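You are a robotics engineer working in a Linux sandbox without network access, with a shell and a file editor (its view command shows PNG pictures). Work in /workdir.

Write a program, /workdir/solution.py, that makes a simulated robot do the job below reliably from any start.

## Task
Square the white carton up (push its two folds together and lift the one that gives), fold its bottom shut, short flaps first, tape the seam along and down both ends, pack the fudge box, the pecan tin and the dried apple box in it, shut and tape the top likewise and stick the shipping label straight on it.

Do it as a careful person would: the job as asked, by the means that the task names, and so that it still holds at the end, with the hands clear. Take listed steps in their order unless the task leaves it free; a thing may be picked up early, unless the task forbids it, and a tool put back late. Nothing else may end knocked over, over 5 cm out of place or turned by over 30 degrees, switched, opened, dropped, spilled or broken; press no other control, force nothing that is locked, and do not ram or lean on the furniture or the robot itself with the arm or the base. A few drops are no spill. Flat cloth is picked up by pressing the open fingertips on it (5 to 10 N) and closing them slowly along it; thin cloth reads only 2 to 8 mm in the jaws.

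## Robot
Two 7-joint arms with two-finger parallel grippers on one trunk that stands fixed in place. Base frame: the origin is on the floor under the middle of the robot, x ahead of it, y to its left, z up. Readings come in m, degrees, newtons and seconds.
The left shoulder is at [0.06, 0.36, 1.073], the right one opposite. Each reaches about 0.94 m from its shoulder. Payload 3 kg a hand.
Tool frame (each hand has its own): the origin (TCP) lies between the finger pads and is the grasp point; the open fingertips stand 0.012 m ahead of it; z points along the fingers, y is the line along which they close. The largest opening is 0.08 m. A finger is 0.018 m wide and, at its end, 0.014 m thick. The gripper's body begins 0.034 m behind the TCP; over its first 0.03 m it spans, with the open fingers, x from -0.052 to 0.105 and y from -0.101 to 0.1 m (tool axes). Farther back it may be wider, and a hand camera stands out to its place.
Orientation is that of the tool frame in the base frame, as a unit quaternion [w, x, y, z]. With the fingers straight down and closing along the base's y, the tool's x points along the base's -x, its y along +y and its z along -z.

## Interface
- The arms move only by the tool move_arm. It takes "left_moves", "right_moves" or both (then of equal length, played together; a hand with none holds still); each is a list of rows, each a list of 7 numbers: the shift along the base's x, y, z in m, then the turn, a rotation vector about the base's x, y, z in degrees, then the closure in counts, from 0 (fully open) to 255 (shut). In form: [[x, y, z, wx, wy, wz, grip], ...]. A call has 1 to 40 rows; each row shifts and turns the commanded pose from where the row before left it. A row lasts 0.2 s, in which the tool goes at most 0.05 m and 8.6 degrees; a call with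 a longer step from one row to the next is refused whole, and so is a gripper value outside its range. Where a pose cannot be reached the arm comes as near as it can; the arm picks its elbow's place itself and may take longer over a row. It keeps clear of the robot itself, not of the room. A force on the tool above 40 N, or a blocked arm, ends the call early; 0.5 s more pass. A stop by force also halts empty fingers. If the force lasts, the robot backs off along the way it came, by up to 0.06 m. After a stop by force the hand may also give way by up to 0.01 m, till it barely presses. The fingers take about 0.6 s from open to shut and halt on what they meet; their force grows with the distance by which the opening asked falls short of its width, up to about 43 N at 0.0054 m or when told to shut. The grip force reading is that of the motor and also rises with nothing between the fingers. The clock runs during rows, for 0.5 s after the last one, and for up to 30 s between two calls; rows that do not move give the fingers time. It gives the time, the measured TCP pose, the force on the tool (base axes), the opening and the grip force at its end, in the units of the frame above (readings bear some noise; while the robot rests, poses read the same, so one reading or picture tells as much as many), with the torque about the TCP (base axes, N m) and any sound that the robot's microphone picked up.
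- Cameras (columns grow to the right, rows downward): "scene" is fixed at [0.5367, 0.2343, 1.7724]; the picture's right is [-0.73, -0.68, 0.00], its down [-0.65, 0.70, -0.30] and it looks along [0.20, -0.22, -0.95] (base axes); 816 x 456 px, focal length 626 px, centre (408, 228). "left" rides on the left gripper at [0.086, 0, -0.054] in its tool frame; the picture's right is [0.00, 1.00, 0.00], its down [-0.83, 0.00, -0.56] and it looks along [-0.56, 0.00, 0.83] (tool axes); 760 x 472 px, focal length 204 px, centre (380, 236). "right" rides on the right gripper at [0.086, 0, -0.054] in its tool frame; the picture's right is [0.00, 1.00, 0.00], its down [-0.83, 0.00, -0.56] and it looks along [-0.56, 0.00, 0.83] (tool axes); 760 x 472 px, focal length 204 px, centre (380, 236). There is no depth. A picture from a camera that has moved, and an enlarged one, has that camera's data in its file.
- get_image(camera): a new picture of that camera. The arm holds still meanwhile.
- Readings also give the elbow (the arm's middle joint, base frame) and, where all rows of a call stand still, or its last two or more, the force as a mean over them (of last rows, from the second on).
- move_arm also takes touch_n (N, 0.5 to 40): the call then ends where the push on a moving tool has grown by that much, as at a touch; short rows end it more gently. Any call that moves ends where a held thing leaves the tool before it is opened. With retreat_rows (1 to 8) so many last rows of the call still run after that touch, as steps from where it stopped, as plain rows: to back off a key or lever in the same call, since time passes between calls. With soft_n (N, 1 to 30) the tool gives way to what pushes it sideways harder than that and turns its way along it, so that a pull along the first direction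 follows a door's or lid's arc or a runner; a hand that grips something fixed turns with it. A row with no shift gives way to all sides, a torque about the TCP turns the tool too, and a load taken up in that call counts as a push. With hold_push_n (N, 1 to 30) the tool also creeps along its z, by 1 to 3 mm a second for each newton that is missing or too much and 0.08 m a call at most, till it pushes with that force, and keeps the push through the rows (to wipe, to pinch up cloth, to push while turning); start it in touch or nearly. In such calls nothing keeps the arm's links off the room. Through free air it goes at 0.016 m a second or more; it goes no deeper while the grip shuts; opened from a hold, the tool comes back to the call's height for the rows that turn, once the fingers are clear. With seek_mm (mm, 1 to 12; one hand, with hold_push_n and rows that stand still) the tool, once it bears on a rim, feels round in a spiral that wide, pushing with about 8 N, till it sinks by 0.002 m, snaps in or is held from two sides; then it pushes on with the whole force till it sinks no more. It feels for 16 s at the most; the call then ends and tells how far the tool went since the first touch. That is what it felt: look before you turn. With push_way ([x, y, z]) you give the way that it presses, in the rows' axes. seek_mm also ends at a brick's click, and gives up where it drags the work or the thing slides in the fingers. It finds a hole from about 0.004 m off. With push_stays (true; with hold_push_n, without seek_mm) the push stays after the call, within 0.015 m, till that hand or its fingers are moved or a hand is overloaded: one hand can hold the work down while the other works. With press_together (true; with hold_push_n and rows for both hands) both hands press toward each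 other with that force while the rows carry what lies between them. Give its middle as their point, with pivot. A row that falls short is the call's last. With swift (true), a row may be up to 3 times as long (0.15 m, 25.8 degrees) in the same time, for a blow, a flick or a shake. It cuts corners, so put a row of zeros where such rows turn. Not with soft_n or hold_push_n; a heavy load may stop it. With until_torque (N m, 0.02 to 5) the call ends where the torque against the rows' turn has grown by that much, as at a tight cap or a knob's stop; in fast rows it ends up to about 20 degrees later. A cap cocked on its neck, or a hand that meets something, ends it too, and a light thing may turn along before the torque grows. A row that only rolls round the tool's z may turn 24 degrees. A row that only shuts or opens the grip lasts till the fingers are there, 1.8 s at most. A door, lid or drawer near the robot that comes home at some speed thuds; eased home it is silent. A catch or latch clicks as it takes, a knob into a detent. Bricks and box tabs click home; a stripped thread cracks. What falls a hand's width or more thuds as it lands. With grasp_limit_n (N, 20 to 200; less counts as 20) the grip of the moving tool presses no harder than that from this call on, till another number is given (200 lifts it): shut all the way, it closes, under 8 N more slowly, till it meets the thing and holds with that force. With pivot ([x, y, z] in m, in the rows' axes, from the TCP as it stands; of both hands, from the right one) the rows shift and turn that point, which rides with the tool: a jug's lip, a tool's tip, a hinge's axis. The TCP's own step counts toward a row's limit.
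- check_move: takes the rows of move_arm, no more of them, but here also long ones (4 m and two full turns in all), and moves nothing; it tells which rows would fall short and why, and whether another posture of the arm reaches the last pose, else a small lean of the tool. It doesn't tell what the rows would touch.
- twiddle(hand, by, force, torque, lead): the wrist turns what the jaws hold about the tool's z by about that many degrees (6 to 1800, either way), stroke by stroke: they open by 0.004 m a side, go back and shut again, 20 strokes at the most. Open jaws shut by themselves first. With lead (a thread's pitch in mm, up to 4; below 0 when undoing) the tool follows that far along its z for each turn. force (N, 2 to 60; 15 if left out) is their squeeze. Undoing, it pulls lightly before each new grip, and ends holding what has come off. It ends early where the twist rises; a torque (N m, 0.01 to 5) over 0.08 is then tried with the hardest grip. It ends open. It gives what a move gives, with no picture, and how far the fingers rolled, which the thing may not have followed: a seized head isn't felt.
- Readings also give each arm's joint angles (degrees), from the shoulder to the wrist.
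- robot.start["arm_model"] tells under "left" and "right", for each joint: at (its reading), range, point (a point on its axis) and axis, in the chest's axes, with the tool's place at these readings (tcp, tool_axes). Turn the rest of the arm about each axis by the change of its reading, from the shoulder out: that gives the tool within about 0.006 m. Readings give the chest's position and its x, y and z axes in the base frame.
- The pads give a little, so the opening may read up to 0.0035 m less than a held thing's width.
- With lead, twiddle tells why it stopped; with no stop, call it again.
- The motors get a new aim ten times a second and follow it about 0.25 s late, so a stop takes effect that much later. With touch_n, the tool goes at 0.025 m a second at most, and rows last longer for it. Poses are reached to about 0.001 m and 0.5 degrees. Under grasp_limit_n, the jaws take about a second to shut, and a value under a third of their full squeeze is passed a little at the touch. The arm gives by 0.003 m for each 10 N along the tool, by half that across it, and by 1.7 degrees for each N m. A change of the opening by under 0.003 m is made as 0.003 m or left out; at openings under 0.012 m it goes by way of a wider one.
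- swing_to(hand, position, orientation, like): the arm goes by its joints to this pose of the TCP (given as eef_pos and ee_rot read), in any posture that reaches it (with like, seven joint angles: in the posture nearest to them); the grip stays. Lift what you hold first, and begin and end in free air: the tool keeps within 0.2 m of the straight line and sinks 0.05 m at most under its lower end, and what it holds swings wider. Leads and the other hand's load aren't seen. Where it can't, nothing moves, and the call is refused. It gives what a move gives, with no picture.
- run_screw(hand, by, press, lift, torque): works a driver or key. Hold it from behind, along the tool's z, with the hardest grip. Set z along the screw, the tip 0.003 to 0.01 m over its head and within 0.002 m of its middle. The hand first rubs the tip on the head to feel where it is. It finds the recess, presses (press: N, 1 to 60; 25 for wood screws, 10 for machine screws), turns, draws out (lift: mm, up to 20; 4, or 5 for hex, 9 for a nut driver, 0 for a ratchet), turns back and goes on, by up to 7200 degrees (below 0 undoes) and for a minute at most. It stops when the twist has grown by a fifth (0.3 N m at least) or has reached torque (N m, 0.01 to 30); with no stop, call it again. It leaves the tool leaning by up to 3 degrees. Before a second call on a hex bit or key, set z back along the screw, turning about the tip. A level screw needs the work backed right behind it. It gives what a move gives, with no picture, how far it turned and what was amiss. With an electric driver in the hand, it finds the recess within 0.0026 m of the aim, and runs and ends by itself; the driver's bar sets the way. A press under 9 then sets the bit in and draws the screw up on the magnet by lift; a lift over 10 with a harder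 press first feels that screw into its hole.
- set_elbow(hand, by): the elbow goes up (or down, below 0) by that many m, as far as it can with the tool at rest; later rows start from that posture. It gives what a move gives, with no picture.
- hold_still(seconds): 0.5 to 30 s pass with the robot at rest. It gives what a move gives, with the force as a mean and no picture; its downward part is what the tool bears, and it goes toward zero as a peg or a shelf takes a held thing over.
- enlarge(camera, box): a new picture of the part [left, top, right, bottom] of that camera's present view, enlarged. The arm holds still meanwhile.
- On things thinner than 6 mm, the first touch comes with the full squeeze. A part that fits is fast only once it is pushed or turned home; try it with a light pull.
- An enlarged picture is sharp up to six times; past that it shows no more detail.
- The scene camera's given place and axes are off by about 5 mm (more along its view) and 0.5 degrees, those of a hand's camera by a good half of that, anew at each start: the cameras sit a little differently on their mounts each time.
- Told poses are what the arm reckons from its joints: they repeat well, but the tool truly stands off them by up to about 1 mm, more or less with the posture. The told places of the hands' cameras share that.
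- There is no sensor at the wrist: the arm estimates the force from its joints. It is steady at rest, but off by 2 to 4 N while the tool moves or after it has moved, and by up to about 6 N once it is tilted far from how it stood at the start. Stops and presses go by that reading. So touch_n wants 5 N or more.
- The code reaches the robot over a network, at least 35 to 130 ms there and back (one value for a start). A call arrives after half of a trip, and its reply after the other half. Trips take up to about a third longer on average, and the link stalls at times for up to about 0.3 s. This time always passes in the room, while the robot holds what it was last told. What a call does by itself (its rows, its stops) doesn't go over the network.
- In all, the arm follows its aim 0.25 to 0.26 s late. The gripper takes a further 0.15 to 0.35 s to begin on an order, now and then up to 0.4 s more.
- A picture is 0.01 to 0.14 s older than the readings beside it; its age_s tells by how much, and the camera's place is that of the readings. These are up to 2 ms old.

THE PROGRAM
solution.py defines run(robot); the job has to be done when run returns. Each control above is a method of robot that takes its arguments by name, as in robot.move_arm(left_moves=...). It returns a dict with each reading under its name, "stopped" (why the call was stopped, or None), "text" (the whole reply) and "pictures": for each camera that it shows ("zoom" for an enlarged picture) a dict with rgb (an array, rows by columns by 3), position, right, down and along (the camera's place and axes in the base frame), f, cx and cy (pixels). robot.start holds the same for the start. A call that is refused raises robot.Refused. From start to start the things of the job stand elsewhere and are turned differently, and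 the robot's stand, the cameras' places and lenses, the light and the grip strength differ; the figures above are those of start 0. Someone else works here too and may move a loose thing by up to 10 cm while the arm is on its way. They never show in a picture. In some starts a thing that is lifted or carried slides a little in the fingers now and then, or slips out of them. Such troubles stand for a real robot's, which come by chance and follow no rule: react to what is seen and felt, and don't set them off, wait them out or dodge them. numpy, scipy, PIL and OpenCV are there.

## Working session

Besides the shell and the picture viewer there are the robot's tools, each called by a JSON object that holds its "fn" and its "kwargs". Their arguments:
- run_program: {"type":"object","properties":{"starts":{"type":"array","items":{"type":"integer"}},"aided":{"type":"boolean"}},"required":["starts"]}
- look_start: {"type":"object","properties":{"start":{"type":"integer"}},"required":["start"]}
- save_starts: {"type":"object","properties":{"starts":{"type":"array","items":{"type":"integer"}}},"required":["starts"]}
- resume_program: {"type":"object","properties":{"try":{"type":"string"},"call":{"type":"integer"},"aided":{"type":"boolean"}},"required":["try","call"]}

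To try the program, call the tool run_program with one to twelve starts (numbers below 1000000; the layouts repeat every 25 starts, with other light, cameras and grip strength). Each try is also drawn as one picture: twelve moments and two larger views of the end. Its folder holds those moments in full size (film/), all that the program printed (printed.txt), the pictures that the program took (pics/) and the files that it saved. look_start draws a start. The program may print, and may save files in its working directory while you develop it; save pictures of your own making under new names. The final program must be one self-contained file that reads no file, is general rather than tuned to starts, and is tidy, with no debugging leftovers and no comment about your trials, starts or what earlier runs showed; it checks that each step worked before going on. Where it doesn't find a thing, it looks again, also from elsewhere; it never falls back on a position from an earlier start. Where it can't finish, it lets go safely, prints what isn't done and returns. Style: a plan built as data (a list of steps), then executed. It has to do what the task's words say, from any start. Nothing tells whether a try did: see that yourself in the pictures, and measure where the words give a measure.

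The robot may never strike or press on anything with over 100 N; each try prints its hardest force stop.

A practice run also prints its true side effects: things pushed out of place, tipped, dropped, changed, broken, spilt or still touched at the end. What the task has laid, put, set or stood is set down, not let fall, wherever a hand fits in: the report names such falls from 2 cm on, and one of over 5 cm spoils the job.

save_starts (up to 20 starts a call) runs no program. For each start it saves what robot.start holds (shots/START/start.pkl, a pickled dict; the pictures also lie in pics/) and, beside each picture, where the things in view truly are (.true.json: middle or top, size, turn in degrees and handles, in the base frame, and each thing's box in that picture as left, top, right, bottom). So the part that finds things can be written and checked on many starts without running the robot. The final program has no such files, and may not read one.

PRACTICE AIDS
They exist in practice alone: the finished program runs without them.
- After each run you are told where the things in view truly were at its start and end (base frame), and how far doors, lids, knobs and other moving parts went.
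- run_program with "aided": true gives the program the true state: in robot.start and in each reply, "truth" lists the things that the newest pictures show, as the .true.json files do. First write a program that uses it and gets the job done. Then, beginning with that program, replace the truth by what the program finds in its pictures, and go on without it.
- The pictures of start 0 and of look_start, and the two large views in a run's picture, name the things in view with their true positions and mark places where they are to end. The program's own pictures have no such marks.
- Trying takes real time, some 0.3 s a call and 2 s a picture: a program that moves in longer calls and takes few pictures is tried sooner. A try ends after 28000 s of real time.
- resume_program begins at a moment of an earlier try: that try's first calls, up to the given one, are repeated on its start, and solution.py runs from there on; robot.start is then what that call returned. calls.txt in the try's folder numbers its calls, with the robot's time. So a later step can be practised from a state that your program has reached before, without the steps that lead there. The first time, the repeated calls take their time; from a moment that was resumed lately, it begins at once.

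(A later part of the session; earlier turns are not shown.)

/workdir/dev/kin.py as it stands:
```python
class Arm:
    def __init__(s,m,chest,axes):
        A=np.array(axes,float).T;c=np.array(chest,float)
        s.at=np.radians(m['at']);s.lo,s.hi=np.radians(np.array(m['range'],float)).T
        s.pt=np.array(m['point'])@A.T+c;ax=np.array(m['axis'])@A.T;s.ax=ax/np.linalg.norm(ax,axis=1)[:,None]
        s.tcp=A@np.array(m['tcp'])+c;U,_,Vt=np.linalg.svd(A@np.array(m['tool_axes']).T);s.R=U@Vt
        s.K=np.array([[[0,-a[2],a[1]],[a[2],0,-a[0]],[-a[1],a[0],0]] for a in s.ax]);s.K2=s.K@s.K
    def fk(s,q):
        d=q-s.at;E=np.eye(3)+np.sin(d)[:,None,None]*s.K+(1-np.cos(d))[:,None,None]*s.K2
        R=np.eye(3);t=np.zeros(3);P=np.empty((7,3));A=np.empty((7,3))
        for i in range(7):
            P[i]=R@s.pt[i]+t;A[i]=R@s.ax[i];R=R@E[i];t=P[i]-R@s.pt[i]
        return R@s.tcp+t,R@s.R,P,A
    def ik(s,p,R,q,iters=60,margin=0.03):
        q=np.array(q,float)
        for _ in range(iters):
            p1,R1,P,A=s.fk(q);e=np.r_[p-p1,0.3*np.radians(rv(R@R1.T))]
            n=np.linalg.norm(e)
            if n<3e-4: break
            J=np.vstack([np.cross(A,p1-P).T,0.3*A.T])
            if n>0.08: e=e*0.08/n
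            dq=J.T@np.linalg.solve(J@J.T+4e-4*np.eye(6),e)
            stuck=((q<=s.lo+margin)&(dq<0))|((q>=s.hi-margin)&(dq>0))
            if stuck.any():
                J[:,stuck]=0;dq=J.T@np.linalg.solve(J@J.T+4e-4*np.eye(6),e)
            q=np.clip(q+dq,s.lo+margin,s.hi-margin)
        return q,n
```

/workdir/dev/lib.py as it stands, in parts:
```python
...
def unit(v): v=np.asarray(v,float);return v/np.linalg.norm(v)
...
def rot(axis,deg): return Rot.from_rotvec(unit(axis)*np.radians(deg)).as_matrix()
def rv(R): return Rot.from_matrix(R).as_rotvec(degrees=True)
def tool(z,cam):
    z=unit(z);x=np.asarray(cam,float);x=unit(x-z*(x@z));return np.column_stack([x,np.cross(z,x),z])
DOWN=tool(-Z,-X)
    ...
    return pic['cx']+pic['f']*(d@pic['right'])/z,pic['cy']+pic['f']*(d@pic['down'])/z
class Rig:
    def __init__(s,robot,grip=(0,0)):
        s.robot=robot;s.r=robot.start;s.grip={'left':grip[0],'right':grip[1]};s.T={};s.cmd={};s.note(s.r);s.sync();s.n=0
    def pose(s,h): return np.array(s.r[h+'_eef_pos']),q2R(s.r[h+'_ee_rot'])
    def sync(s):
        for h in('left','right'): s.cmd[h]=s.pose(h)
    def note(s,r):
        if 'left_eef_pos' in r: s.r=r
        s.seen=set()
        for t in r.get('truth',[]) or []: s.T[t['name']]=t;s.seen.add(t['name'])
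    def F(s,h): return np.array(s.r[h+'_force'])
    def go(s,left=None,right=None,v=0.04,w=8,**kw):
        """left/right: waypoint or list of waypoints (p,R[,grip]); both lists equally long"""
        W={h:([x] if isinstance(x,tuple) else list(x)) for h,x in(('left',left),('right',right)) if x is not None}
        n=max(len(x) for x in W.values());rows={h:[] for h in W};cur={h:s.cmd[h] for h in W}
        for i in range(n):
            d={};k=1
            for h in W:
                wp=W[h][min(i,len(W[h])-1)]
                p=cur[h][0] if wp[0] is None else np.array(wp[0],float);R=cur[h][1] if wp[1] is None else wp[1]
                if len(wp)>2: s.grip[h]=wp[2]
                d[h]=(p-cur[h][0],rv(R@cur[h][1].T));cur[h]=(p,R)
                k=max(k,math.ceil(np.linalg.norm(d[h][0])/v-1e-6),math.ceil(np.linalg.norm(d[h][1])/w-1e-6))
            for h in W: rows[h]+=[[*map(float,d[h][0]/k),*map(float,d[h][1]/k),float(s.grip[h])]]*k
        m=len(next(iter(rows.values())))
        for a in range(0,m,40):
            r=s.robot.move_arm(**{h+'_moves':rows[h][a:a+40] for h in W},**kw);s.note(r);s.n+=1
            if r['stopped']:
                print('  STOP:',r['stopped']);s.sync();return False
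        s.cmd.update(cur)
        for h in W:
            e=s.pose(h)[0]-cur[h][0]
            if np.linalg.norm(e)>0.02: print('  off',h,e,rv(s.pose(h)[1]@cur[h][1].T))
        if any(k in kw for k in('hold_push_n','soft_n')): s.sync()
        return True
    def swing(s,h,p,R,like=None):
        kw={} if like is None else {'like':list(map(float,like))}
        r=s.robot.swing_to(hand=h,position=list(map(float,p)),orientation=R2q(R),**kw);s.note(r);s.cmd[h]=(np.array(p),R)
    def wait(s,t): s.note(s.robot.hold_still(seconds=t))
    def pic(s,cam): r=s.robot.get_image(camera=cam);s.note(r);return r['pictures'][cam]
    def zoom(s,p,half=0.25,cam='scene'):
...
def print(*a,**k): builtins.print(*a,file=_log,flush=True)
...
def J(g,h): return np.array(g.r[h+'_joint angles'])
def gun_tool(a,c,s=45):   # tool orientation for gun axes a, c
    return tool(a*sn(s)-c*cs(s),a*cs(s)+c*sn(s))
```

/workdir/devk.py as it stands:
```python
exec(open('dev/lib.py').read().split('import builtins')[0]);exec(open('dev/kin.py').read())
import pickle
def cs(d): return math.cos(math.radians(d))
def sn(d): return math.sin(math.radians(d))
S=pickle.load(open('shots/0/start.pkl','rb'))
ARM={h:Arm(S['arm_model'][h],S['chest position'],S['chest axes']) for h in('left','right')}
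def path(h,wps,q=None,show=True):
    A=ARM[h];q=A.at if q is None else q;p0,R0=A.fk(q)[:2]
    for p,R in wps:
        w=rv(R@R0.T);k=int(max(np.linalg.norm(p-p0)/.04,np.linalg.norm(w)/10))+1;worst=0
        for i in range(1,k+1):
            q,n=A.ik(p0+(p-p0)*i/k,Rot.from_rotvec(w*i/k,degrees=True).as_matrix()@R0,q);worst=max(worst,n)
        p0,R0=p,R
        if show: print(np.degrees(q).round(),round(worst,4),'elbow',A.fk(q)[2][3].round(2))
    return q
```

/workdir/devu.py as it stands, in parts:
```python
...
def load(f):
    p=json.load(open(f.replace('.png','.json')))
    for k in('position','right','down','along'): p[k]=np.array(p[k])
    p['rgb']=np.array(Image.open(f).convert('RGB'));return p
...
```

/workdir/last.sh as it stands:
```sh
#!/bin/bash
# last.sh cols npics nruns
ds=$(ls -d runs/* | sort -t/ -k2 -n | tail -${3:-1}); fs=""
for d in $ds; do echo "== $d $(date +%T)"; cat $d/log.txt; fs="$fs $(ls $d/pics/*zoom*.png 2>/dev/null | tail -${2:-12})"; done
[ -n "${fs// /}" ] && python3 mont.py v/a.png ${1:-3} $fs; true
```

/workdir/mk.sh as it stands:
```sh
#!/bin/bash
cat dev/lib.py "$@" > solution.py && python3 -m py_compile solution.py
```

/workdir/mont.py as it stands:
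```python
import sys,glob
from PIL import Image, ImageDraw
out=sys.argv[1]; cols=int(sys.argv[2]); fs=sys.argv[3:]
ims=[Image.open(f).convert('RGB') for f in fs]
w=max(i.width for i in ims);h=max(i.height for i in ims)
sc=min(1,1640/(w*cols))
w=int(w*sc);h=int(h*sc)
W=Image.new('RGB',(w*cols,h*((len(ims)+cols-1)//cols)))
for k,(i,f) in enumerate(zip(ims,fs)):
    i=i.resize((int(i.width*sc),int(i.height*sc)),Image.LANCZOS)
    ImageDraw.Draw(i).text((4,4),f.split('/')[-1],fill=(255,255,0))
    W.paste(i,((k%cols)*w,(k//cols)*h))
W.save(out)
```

```bash
cd /workdir; ./last.sh 2 | cut -c1-400; d=$(ls -d runs/* | tail -1); python3 mont.py v/a.png 2 $d/pics/*zoom.png $(ls $d/pics/*left.png | tail -1)
```

```text
== runs/012_start14 14:16:29
{'name': 'blue tape gun', 'centre': [0.738, 0.376, 0.769], 'size': [0.307, 0.125, 0.058], 'yaw': 3.0, 'tilt': 0, 'foot_top_z': [0.74, 0.798], 'handles': [[0.646, 0.354, 0.769]]}
  off left [0.0196 0.0025 0.1294] [  5.7377  44.8873 -18.8873]
[  70.5   89.6 -102.5  114.2   84.2  101.2  118.6] bow: [0.005, -0.3512, 1.395]
left joints allow a turn about the tool's z of: [330.0, 0.0]
chest position: [-0.0, -0.0001, 1.0729]
chest axes: [[1.0, 0.0, 0.0], [0.0, 1.0, 0.0001], [0.0, -0.0001, 1.0]]
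  off left [-0.0359  0.0017  0.1833] [  5.3775  44.8611 -19.5594]
[  66.1   98.6 -105.3  111.3   92.9  107.5  118.9] [-0.3  0.7 -0.1]
  off left [-0.0359  0.0017  0.1834] [  5.3775  44.8611 -19.5594]
0.0 30.8 [-0.3  0.7 -0.2] [-0.21, -0.16, -0.05]
  off left [-0.0359 -0.      0.1843] [  5.3775  44.8611 -19.5594]
0.0 [ 0.9  0.3 -2. ] [-0.07, 0.12, -0.17] {'name': 'blue tape gun', 'centre': [0.738, 0.376, 0.769], 'size': [0.307, 0.125, 0.058], 'yaw': 3.0, 'tilt': 0, 'foot_top_z': [0.74, 0.798], 'handles': [[0.646, 0.354, 0.769]]} [0.681  0.3558 0.869 ]
  off left [-0.0355  0.0008  0.1842] [  5.4888  44.7487 -19.5127]
  off left [-0.0354  0.0006  0.1846] [ 19.8738 -44.4063  -8.1415]
[ 102.1   87.  -120.6  147.   140.6   50.3  -93.3] [ 19.8738 -44.4063  -8.1415]
0.0 [ 5.5  0.3 -1.6] [0.02, -0.17, -0.09] {'name': 'blue tape gun', 'centre': [0.738, 0.376, 0.769], 'size': [0.307, 0.125, 0.058], 'yaw': 3.0, 'tilt': 0, 'foot_top_z': [0.74, 0.798], 'handles': [[0.646, 0.354, 0.769]]} [0.5646 0.3506 1.2846]
[  62.     9.8  -30.3  139.4  129.1   50.4 -150.6]
```

View /workdir/v/a.png

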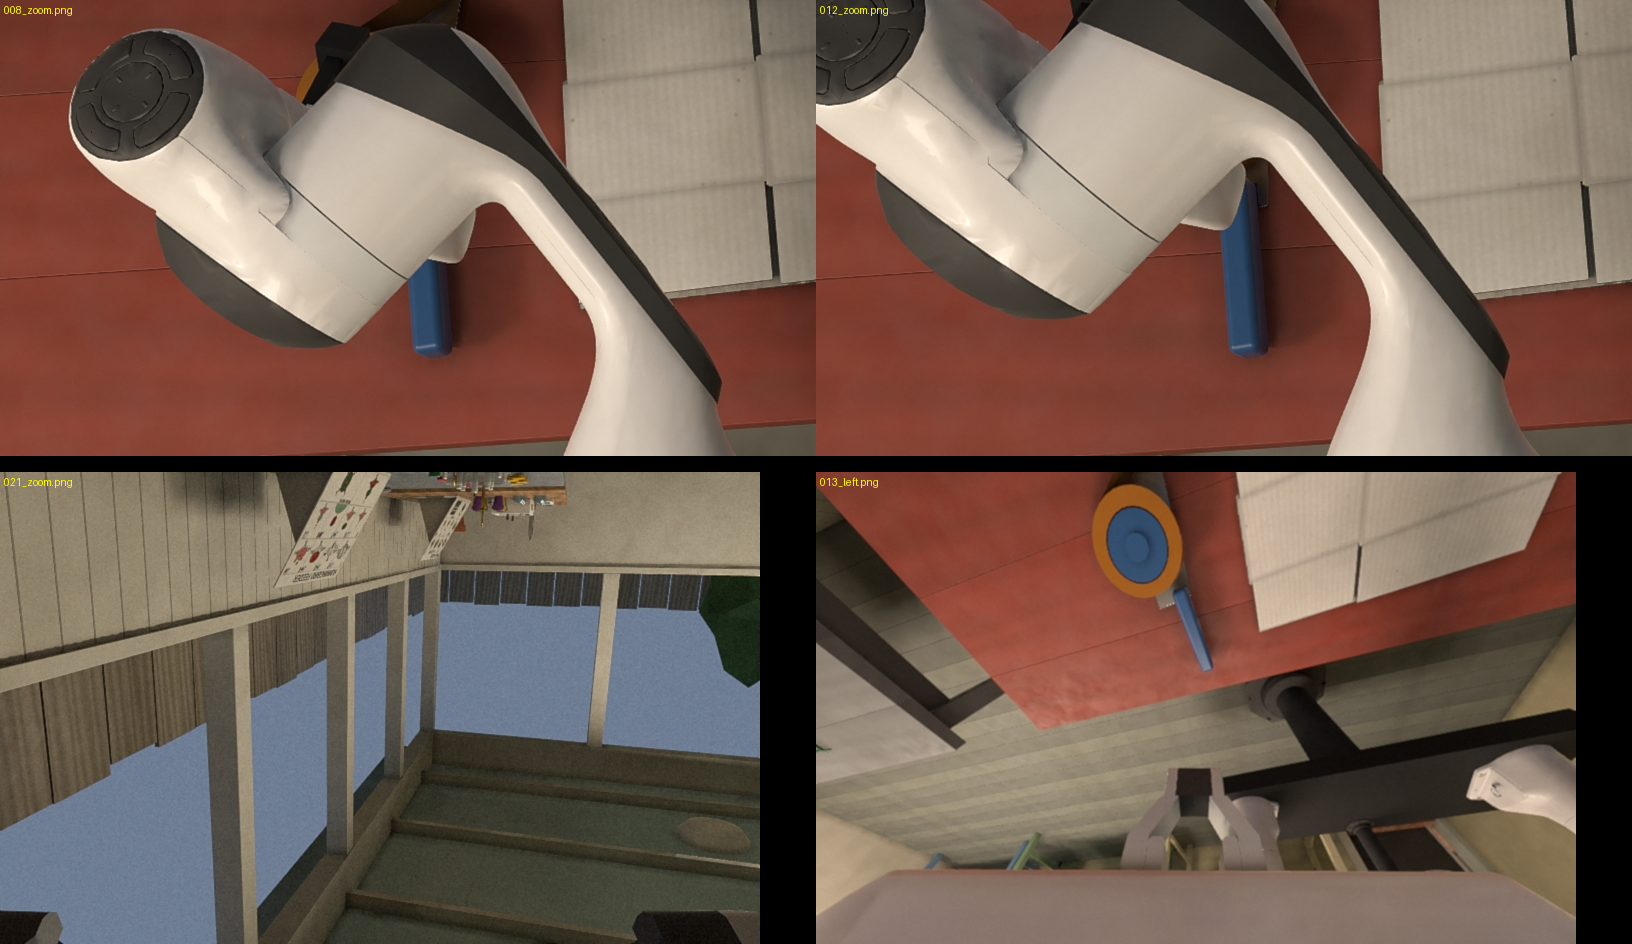

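```bash
cd /workdir; python3 - <<'E'
s=open('dev/lib.py').read()
kin=open('dev/kin.py').read()
kin=kin.replace("""            q=np.clip(q+dq,s.lo+margin,s.hi-margin)
        return q,n""","""            q=np.clip(q+dq,s.lo+margin,s.hi-margin)
        return q,n
    def follow(s,q,poses):
        worst=0
        for p,R in poses:
            q=np.array(q);q[2]*=0.9
            q,n=s.ik(p,R,q,25);worst=max(worst,n)
        return q,worst
def arc(p0,R0,p1,R1,extra,step=.04,turn=8.):
    a=np.cross(R0[:,2],R1[:,2]);ang=math.degrees(math.atan2(np.linalg.norm(a),R0[:,2]@R1[:,2]));a=unit(a) if ang>1e-3 else X
    tw=rv((rot(a,ang)@R0).T@R1)[2]
    if extra: tw-=360*np.sign(tw)
    n=int(max(np.linalg.norm(p1-p0)/step,math.hypot(ang,tw)/turn))+1
    return [(p0+(p1-p0)*k/n,rot(a,ang*k/n)@R0@rot(Z,tw*k/n)) for k in range(1,n+1)]""")
s=s.replace("class Rig:",kin+"\nclass Rig:")
s=s.replace("s.sync();s.n=0","s.sync();s.n=0\n        M=robot.start.get('arm_model') or MODEL;s.arm={h:Arm(M[h],[0,0,1.073],np.eye(3)) for h in M}")
s=s.replace("print('  off',h,e,rv(s.pose(h)[1]@cur[h][1].T))","print('  off',h,e,rv(s.pose(h)[1]@cur[h][1].T))\n            if 'short' in r['text'].split('clock')[0]: print('  TEXT',r['text'].split('clock')[0]);s.cmd[h]=s.pose(h)")
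s=s.replace("    def swing(","""    def route(s,h,wps):
        q=np.radians(s.r[h+'_joint angles']);p0,R0=s.cmd[h];out=[]
        for wp in wps:
            p=p0 if wp[0] is None else np.array(wp[0],float);R=R0 if wp[1] is None else wp[1];best=None
            for extra in(0,1):
                ps=arc(p0,R0,p,R,extra);q1,e=s.arm[h].follow(q,ps)
                c=e*1000+extra*2+max(0,abs(math.degrees(q1[6])+45)-150)*.3+abs(math.degrees(q1[2]))*.03
                if best is None or c<best[0]: best=(c,ps,q1,e)
                if c<2: break
            if best[3]>.003: print('  route doubtful',h,p,round(best[3],3),np.degrees(best[2]).round())
            out+=[x+tuple(wp[2:]) for x in best[1]];q=best[2];p0,R0=p,R
        return out
    def fly(s,left=None,right=None):
        W={h:s.route(h,[x] if isinstance(x,tuple) else x) for h,x in(('left',left),('right',right)) if x is not None}
        return s.go(**W,v=.049,w=8.5)
    def swing(""")
import pickle
S=pickle.load(open('shots/0/start.pkl','rb'))
s=s.replace("class Arm:","MODEL="+repr(S['arm_model'])+"\nclass Arm:")
open('dev/lib.py','w').write(s)
E
sed -i "s/;exec(open('dev\/kin.py').read())//" devk.py; rm dev/kin.py
cat > dev/e2.py <<'E'
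def main(robot):
    g=Rig(robot)
    g.go(left=(np.array([.5,.5,1.1]),DOWN),right=(np.array([.45,-.25,1.05]),DOWN));g.pic('left')
    t=g.T['blue tape gun']
    a=rot(Z,t['yaw'])@X;b=np.cross(Z,a);H=np.array(t['handles'][0])+a*.035
    R=gun_tool(a,Z)
    g.fly(left=[(H+Z*.2-a*.05,tool(-Z,a)),(H-R[:,2]*.1,R)]);print(J(g,'left'))
    g.go(left=(H+R[:,2]*.003,R),v=.02);print(J(g,'left'),g.F('left'))
    g.go(left=(None,None,255));g.wait(.5);print(g.r['left_gripper_width'],g.r['left_grasp_force'],g.F('left'),g.r['left_wrist_torque']);g.zoom(H,.3)
    g.go(left=(H+Z*.1,R),v=.015);g.wait(2);g.pic('left');print(g.r['left_gripper_width'],g.F('left'),g.r['left_wrist_torque'],g.T['blue tape gun'],H+Z*.1)
    g.go(left=(np.array([.65,.35,1.1]),R),v=.03)
    R2=gun_tool(-Z,-X)
    g.fly(left=(None,R2));print(J(g,'left'),rv(g.pose('left')[1]@R2.T))
    g.wait(1);g.pic('left');print(g.r['left_gripper_width'],g.F('left'),g.r['left_wrist_torque'],g.T['blue tape gun'],g.pose('left')[0])
    g.fly(right=(np.array([.62,0.1,.95]),tool(unit([.3,.8,-.3]),Z)));print(J(g,'right'))
    g.zoom([.65,.35,1.0],.3,'right')
E
./mk.sh dev/e2.py
```

```text
(no output)
```

{"fn": "run_program", "kwargs": {"starts": [14], "aided": true}}

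```text
start 14: the program ran to its end; ended at 32 s after 17 calls; force stops 0; side effects: gift gun is still touched; picture: runs/013_start14/film.png
truly, at the start (base frame, m): fudge box middle [0.709, -0.354, 0.758], turned 6.0 degrees; white carton inside top [0.696, 0.142, 0.818], turned -90.0 degrees; pecan tin middle [0.604, -0.224, 0.771], turned 53.0 degrees; dried apple box middle [0.556, -0.345, 0.76], turned 163.0 degrees; shipping label middle [0.769, -0.222, 0.815], turned -77.0 degrees; white carton left bottom flap middle [0.655, 0.177, 0.748], turned to 0.0 degrees (shut 90.0, open 0.0); white carton front bottom flap middle [0.652, 0.142, 0.742], turned to 0.0 degrees (shut 90.0, open 0.0); white carton left wall middle [0.74, 0.178, 0.748], turned to 2.0 degrees (shut 90.0, open 0.0); blue tape gun middle [0.738, 0.376, 0.769], turned 3.0 degrees; white carton left top flap middle [0.825, 0.178, 0.748], turned to 0.0 degrees (shut 90.0, open 0.0); white carton back bottom flap middle [0.653, -0.008, 0.751], turned to 0.0 degrees (shut 90.0, open 0.0); white carton front top flap middle [0.829, 0.143, 0.742], turned to 0.0 degrees (shut 90.0, open 0.0); white carton back wall middle [0.742, -0.007, 0.751], turned to 178.0 degrees (shut 90.0, open 0.0); white carton right bottom flap middle [0.657, -0.043, 0.744], turned to -0.0 degrees (shut 90.0, open 0.0); label feeder middle [0.794, -0.216, 0.777], turned -77.0 degrees; white carton back top flap middle [0.83, -0.007, 0.751], turned to 0.0 degrees (shut 90.0, open 0.0)
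truly, at the end (base frame, m): fudge box middle [0.709, -0.354, 0.758], turned 6.0 degrees; white carton inside top [0.696, 0.142, 0.818], turned -90.0 degrees; pecan tin middle [0.604, -0.224, 0.771], turned 53.0 degrees; dried apple box middle [0.556, -0.345, 0.76], turned 163.0 degrees; shipping label middle [0.769, -0.222, 0.815], turned -77.0 degrees; blue tape gun middle [0.65, 0.334, 1.02], turned 174.0 degrees; white carton front bottom flap middle [0.652, 0.142, 0.742], turned to 0.0 degrees (shut 90.0, open 0.0); white carton left bottom flap middle [0.655, 0.177, 0.748], turned to 0.0 degrees (shut 90.0, open 0.0); white carton back bottom flap middle [0.653, -0.008, 0.751], turned to 0.0 degrees (shut 90.0, open 0.0); white carton left wall middle [0.74, 0.178, 0.748], turned to 2.0 degrees (shut 90.0, open 0.0); white carton back wall middle [0.742, -0.007, 0.751], turned to 178.0 degrees (shut 90.0, open 0.0); white carton left top flap middle [0.825, 0.178, 0.748], turned to 0.0 degrees (shut 90.0, open 0.0); white carton front top flap middle [0.829, 0.143, 0.742], turned to 0.0 degrees (shut 90.0, open 0.0); white carton back top flap middle [0.83, -0.007, 0.751], turned to 0.0 degrees (shut 90.0, open 0.0); label feeder middle [0.794, -0.216, 0.777], turned -77.0 degrees
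truly, parts that move: white carton left bottom flap turns from 90 (shut) to 0 (open) degrees: 0 at the start, 0 to 0 on the way, 0 at the end; white carton front bottom flap turns from 90 (shut) to 0 (open) degrees: 0 at the start, 0 to 0 on the way, 0 at the end; white carton left wall turns from 90 (shut) to 0 (open) degrees: 2 at the start, 2 to 2 on the way, 2 at the end; white carton left top flap turns from 90 (shut) to 0 (open) degrees: 0 at the start, 0 to 0 on the way, 0 at the end; white carton back bottom flap turns from 90 (shut) to 0 (open) degrees: 0 at the start, 0 to 0 on the way, 0 at the end; white carton front top flap turns from 90 (shut) to 0 (open) degrees: 0 at the start, 0 to 0 on the way, 0 at the end; white carton back wall turns from 90 (shut) to 0 (open) degrees: 178 at the start, 178 to 178 on the way, 178 at the end; white carton right bottom flap turns from 90 (shut) to 0 (open) degrees: -0 at the start, -0 to -0 on the way, -0 at the end
```

```bash
cd /workdir; ./last.sh 2 | cut -c1-400; d=$(ls -d runs/* | tail -1); python3 mont.py v/a.png 2 $d/pics/*zoom.png $(ls $d/pics/*left.png | tail -2)
```

```text
== runs/013_start14 14:18:37
  route doubtful left [0.6103 0.3521 0.8397] 0.027 [  16.   28.  -14.  144.    0.  -31. -171.]
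[ 106.1  -53.8 -113.9  135.  -141.4   37.3  -78.6]
[ 119.2  -65.2 -123.3  117.1 -139.7   35.1  -85.4] [ 2.6  2.1 26.3]
0.022 39.0 [ 1.5  1.6 28.8] [0.17, 3.03, -0.51]
0.022 [ 2.6  3.8 -4.6] [-0.31, 0.58, -0.46] {'name': 'blue tape gun', 'centre': [0.761, 0.376, 0.869], 'size': [0.307, 0.125, 0.058], 'yaw': 3.0, 'tilt': 9, 'foot_top_z': [0.817, 0.921], 'handles': [[0.669, 0.354, 0.855]]} [0.681  0.3558 0.869 ]
[ 72.6 -17.4 -75.7 133.8 -67.   11.2  52. ] [ 0.7485 -0.2838 -0.3101]
0.022 [ 2.3  2.1 -4.2] [0.05, 0.03, -0.49] {'name': 'blue tape gun', 'centre': [0.65, 0.333, 1.02], 'size': [0.307, 0.125, 0.058], 'yaw': 174.0, 'tilt': 82, 'foot_top_z': [0.863, 1.177], 'handles': [[0.663, 0.349, 1.113]]} [0.6498 0.3494 1.1006]
[ 16.1  31.7  22.1 105.8 119.5  31.4  32.1]
```

View /workdir/v/a.png

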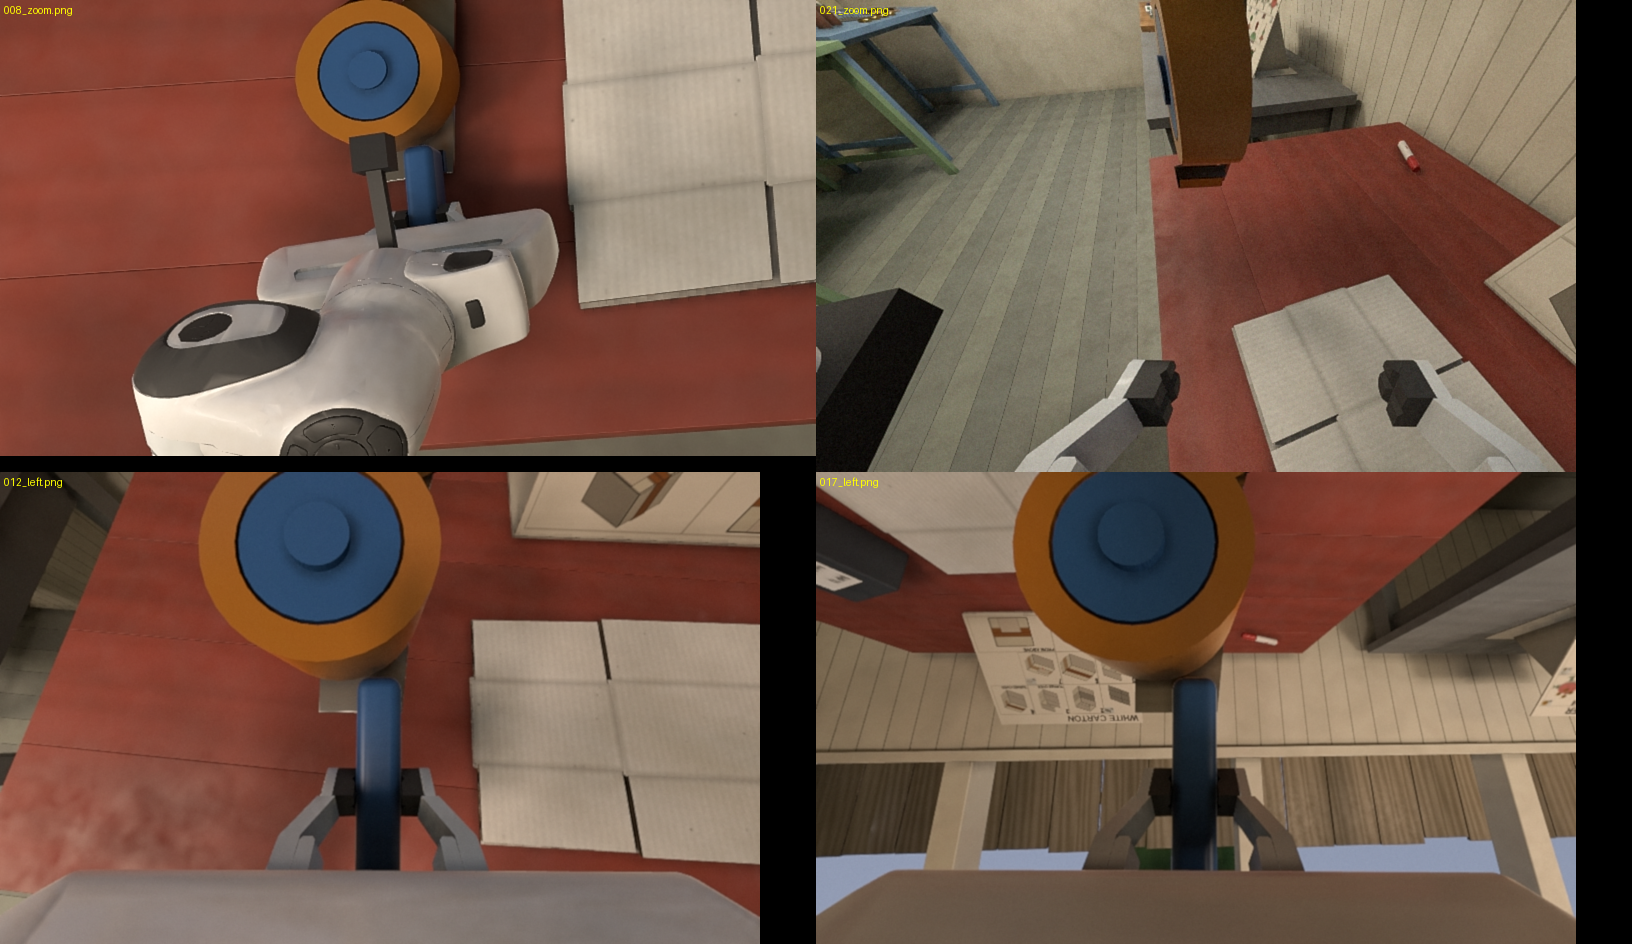

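```bash
cd /workdir; cat >> dev/lib.py <<'E'
CAMP=np.array([.086,0,-.054]);CAMA=unit([-.5625,0,.8268])
def view(eye,at,up=Z):
    al=unit(np.array(at)-np.array(eye));xx=unit(np.array(up)-al*(np.array(up)@al))
    z=al*CAMA[2]+xx*(-CAMA[0]);R=tool(z,xx);return (np.array(eye)-R@CAMP,R)
E
cat > dev/e2.py <<'E'
def main(robot):
    g=Rig(robot,(255,0));g.pic('left');t=g.T['blue tape gun'];p,R=g.pose('left')
    a=rot(Y,8)@(-Z);c=rot(Y,8)@(-X);b=np.cross(c,a);Gr=np.column_stack([a,b,c])
    roller=np.array(t['handles'][0])+a*.235-b*.034
    pr=R.T@(roller-p);Rg=R.T@Gr
    def gp(x,phi):  # roller centre at x; gun turned by phi toward the blade
        Gw=rot(X,phi)@np.column_stack([-Z,-Y,-X]);Rt=Gw@Rg.T;return (np.array(x)-Rt@pr,Rt)
    print(pr,Rg)
    g.fly(right=[(np.array([.5,-.15,1.0]),DOWN),view([.56,-.10,.86],[.72,.04,.76],-Z)]);print(J(g,'right'))
    g.go(left=[gp([.72,.2,.86],-10),gp([.72,.0,.80],-10),gp([.72,0,.772],-10)]);print(J(g,'left'));g.wait(.5);F0=g.F('left');print(F0)
    g.zoom([.72,.03,.77],.12,'right')
    for z in(.766,.764,.762,.760):
        g.go(left=gp([.72,0,z],-10),v=.002);print(z,g.F('left')-F0,g.pose('left')[0]-g.cmd['left'][0])
    g.zoom([.72,.03,.77],.12,'right')
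    for y in(.02,.04,.06,.09):
        g.go(left=gp([.72,y,.760],-10),v=.005);print(y,g.F('left')-F0,g.pose('left')[0]-g.cmd['left'][0],g.T['white carton inside']['top'],g.r['text'].split('clock')[0])
    g.zoom([.72,.03,.77],.12,'right')
    g.go(left=gp([.72,.09,.79],-10),v=.005);print('lift',g.F('left')-F0,g.T['white carton inside']['top'])
    g.zoom([.72,.03,.77],.12,'right')
    print([t for t in g.T.values() if 'tape' in t['name']])
E
./mk.sh dev/e2.py
```

```text
(no output)
```

{"fn": "resume_program", "kwargs": {"try": "013_start14", "call": 17, "aided": true}}

```text
start 14: the program ran to its end; ended at 54 s after 21 calls; force stops 0; side effects: gift gun is still touched; picture: runs/014_start14/film.png
truly, at the start (base frame, m): fudge box middle [0.709, -0.354, 0.758], turned 6.0 degrees; white carton inside top [0.696, 0.142, 0.818], turned -90.0 degrees; pecan tin middle [0.604, -0.224, 0.771], turned 53.0 degrees; dried apple box middle [0.556, -0.345, 0.76], turned 163.0 degrees; shipping label middle [0.769, -0.222, 0.815], turned -77.0 degrees; white carton left bottom flap middle [0.655, 0.177, 0.748], turned to 0.0 degrees (shut 90.0, open 0.0); white carton front bottom flap middle [0.652, 0.142, 0.742], turned to 0.0 degrees (shut 90.0, open 0.0); white carton left wall middle [0.74, 0.178, 0.748], turned to 2.0 degrees (shut 90.0, open 0.0); blue tape gun middle [0.738, 0.376, 0.769], turned 3.0 degrees; white carton left top flap middle [0.825, 0.178, 0.748], turned to 0.0 degrees (shut 90.0, open 0.0); white carton back bottom flap middle [0.653, -0.008, 0.751], turned to 0.0 degrees (shut 90.0, open 0.0); white carton front top flap middle [0.829, 0.143, 0.742], turned to 0.0 degrees (shut 90.0, open 0.0); white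 carton back wall middle [0.742, -0.007, 0.751], turned to 178.0 degrees (shut 90.0, open 0.0); white carton right bottom flap middle [0.657, -0.043, 0.744], turned to -0.0 degrees (shut 90.0, open 0.0); label feeder middle [0.794, -0.216, 0.777], turned -77.0 degrees; white carton back top flap middle [0.83, -0.007, 0.751], turned to 0.0 degrees (shut 90.0, open 0.0)
truly, at the end (base frame, m): fudge box middle [0.709, -0.354, 0.758], turned 6.0 degrees; white carton inside top [0.696, 0.142, 0.818], turned -90.0 degrees; pecan tin middle [0.604, -0.224, 0.771], turned 53.0 degrees; dried apple box middle [0.556, -0.345, 0.76], turned 163.0 degrees; shipping label middle [0.769, -0.222, 0.815], turned -77.0 degrees; blue tape gun middle [0.719, 0.065, 0.939], turned -94.0 degrees; white carton back bottom flap middle [0.653, -0.008, 0.751], turned to 0.0 degrees (shut 90.0, open 0.0); white carton back wall middle [0.742, -0.007, 0.751], turned to 178.0 degrees (shut 90.0, open 0.0); white carton front bottom flap middle [0.652, 0.142, 0.742], turned to 0.0 degrees (shut 90.0, open 0.0); white carton back top flap middle [0.83, -0.006, 0.751], turned to 0.0 degrees (shut 90.0, open 0.0); white carton left bottom flap middle [0.655, 0.177, 0.748], turned to 0.0 degrees (shut 90.0, open 0.0); label feeder middle [0.794, -0.216, 0.777], turned -77.0 degrees; white carton left wall middle [0.74, 0.178, 0.748], turned to 2.0 degrees (shut 90.0, open 0.0); white carton front top flap middle [0.829, 0.143, 0.742], turned to 0.0 degrees (shut 90.0, open 0.0); white carton left top flap middle [0.825, 0.178, 0.748], turned to 0.0 degrees (shut 90.0, open 0.0); leaflet middle [1.09, -0.021, 0.873], turned -90.0 degrees
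truly, parts that move: white carton left bottom flap turns from 90 (shut) to 0 (open) degrees: 0 at the start, 0 to 0 on the way, 0 at the end; white carton front bottom flap turns from 90 (shut) to 0 (open) degrees: 0 at the start, 0 to 0 on the way, 0 at the end; white carton left wall turns from 90 (shut) to 0 (open) degrees: 2 at the start, 2 to 2 on the way, 2 at the end; white carton left top flap turns from 90 (shut) to 0 (open) degrees: 0 at the start, 0 to 0 on the way, 0 at the end; white carton back bottom flap turns from 90 (shut) to 0 (open) degrees: 0 at the start, 0 to 0 on the way, 0 at the end; white carton front top flap turns from 90 (shut) to 0 (open) degrees: 0 at the start, 0 to 0 on the way, 0 at the end; white carton back wall turns from 90 (shut) to 0 (open) degrees: 178 at the start, 178 to 178 on the way, 178 at the end; white carton right bottom flap turns from 90 (shut) to 0 (open) degrees: -0 at the start, -0 to -0 on the way, -0 at the end
```

```bash
cd /workdir; ./last.sh 2 4 | cut -c1-400
```

```text
== runs/014_start14 14:21:31
[0.1716 0.0296 0.142 ] [[ 0.8004 -0.0157  0.5993]
 [-0.0164 -0.9999 -0.0042]
 [ 0.5993 -0.0065 -0.8005]]
[ 14.7  32.7  14.8 121.4   1.9  -2.5 -18.4]
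[ 150.7  -57.6 -105.6  106.2 -120.9   53.1  103. ]
[ 2.4  0.6 -5.9]
0.766 [-0.5 -0.3  1.8] [-0.0005 -0.0004 -0.0002]
0.764 [-0.6 -0.9  1.7] [-0.0001 -0.      0.0002]
0.762 [ 0.2 -1.6  5.8] [-0.0011 -0.0003  0.001 ]
0.76 [-0.2 -1.4  9.7] [-0.0012 -0.0003  0.003 ]
0.02 [ 1.8 -2.2 10.6] [-0.001  -0.0015  0.0032] [0.696, 0.14, 0.822] 
0.04 [ 0.9 -0.6 11.2] [-0.0013 -0.0016  0.0038] [0.696, 0.142, 0.818] 
0.06 [-0.7 -1.4 11.4] [-0.001  -0.0004  0.0039] [0.696, 0.142, 0.818] 
0.09 [ 2.  -0.8 11.5] [-0.0013 -0.0009  0.0038] [0.696, 0.142, 0.818] 
lift [ 0.  -0.2  0.5] [0.696, 0.142, 0.818]
[{'name': 'blue tape gun', 'centre': [0.719, 0.065, 0.938], 'size': [0.307, 0.125, 0.058], 'yaw': -94.0, 'tilt': 89, 'foot_top_z': [0.776, 1.101], 'handles': [[0.72, 0.098, 1.028]]}]
```

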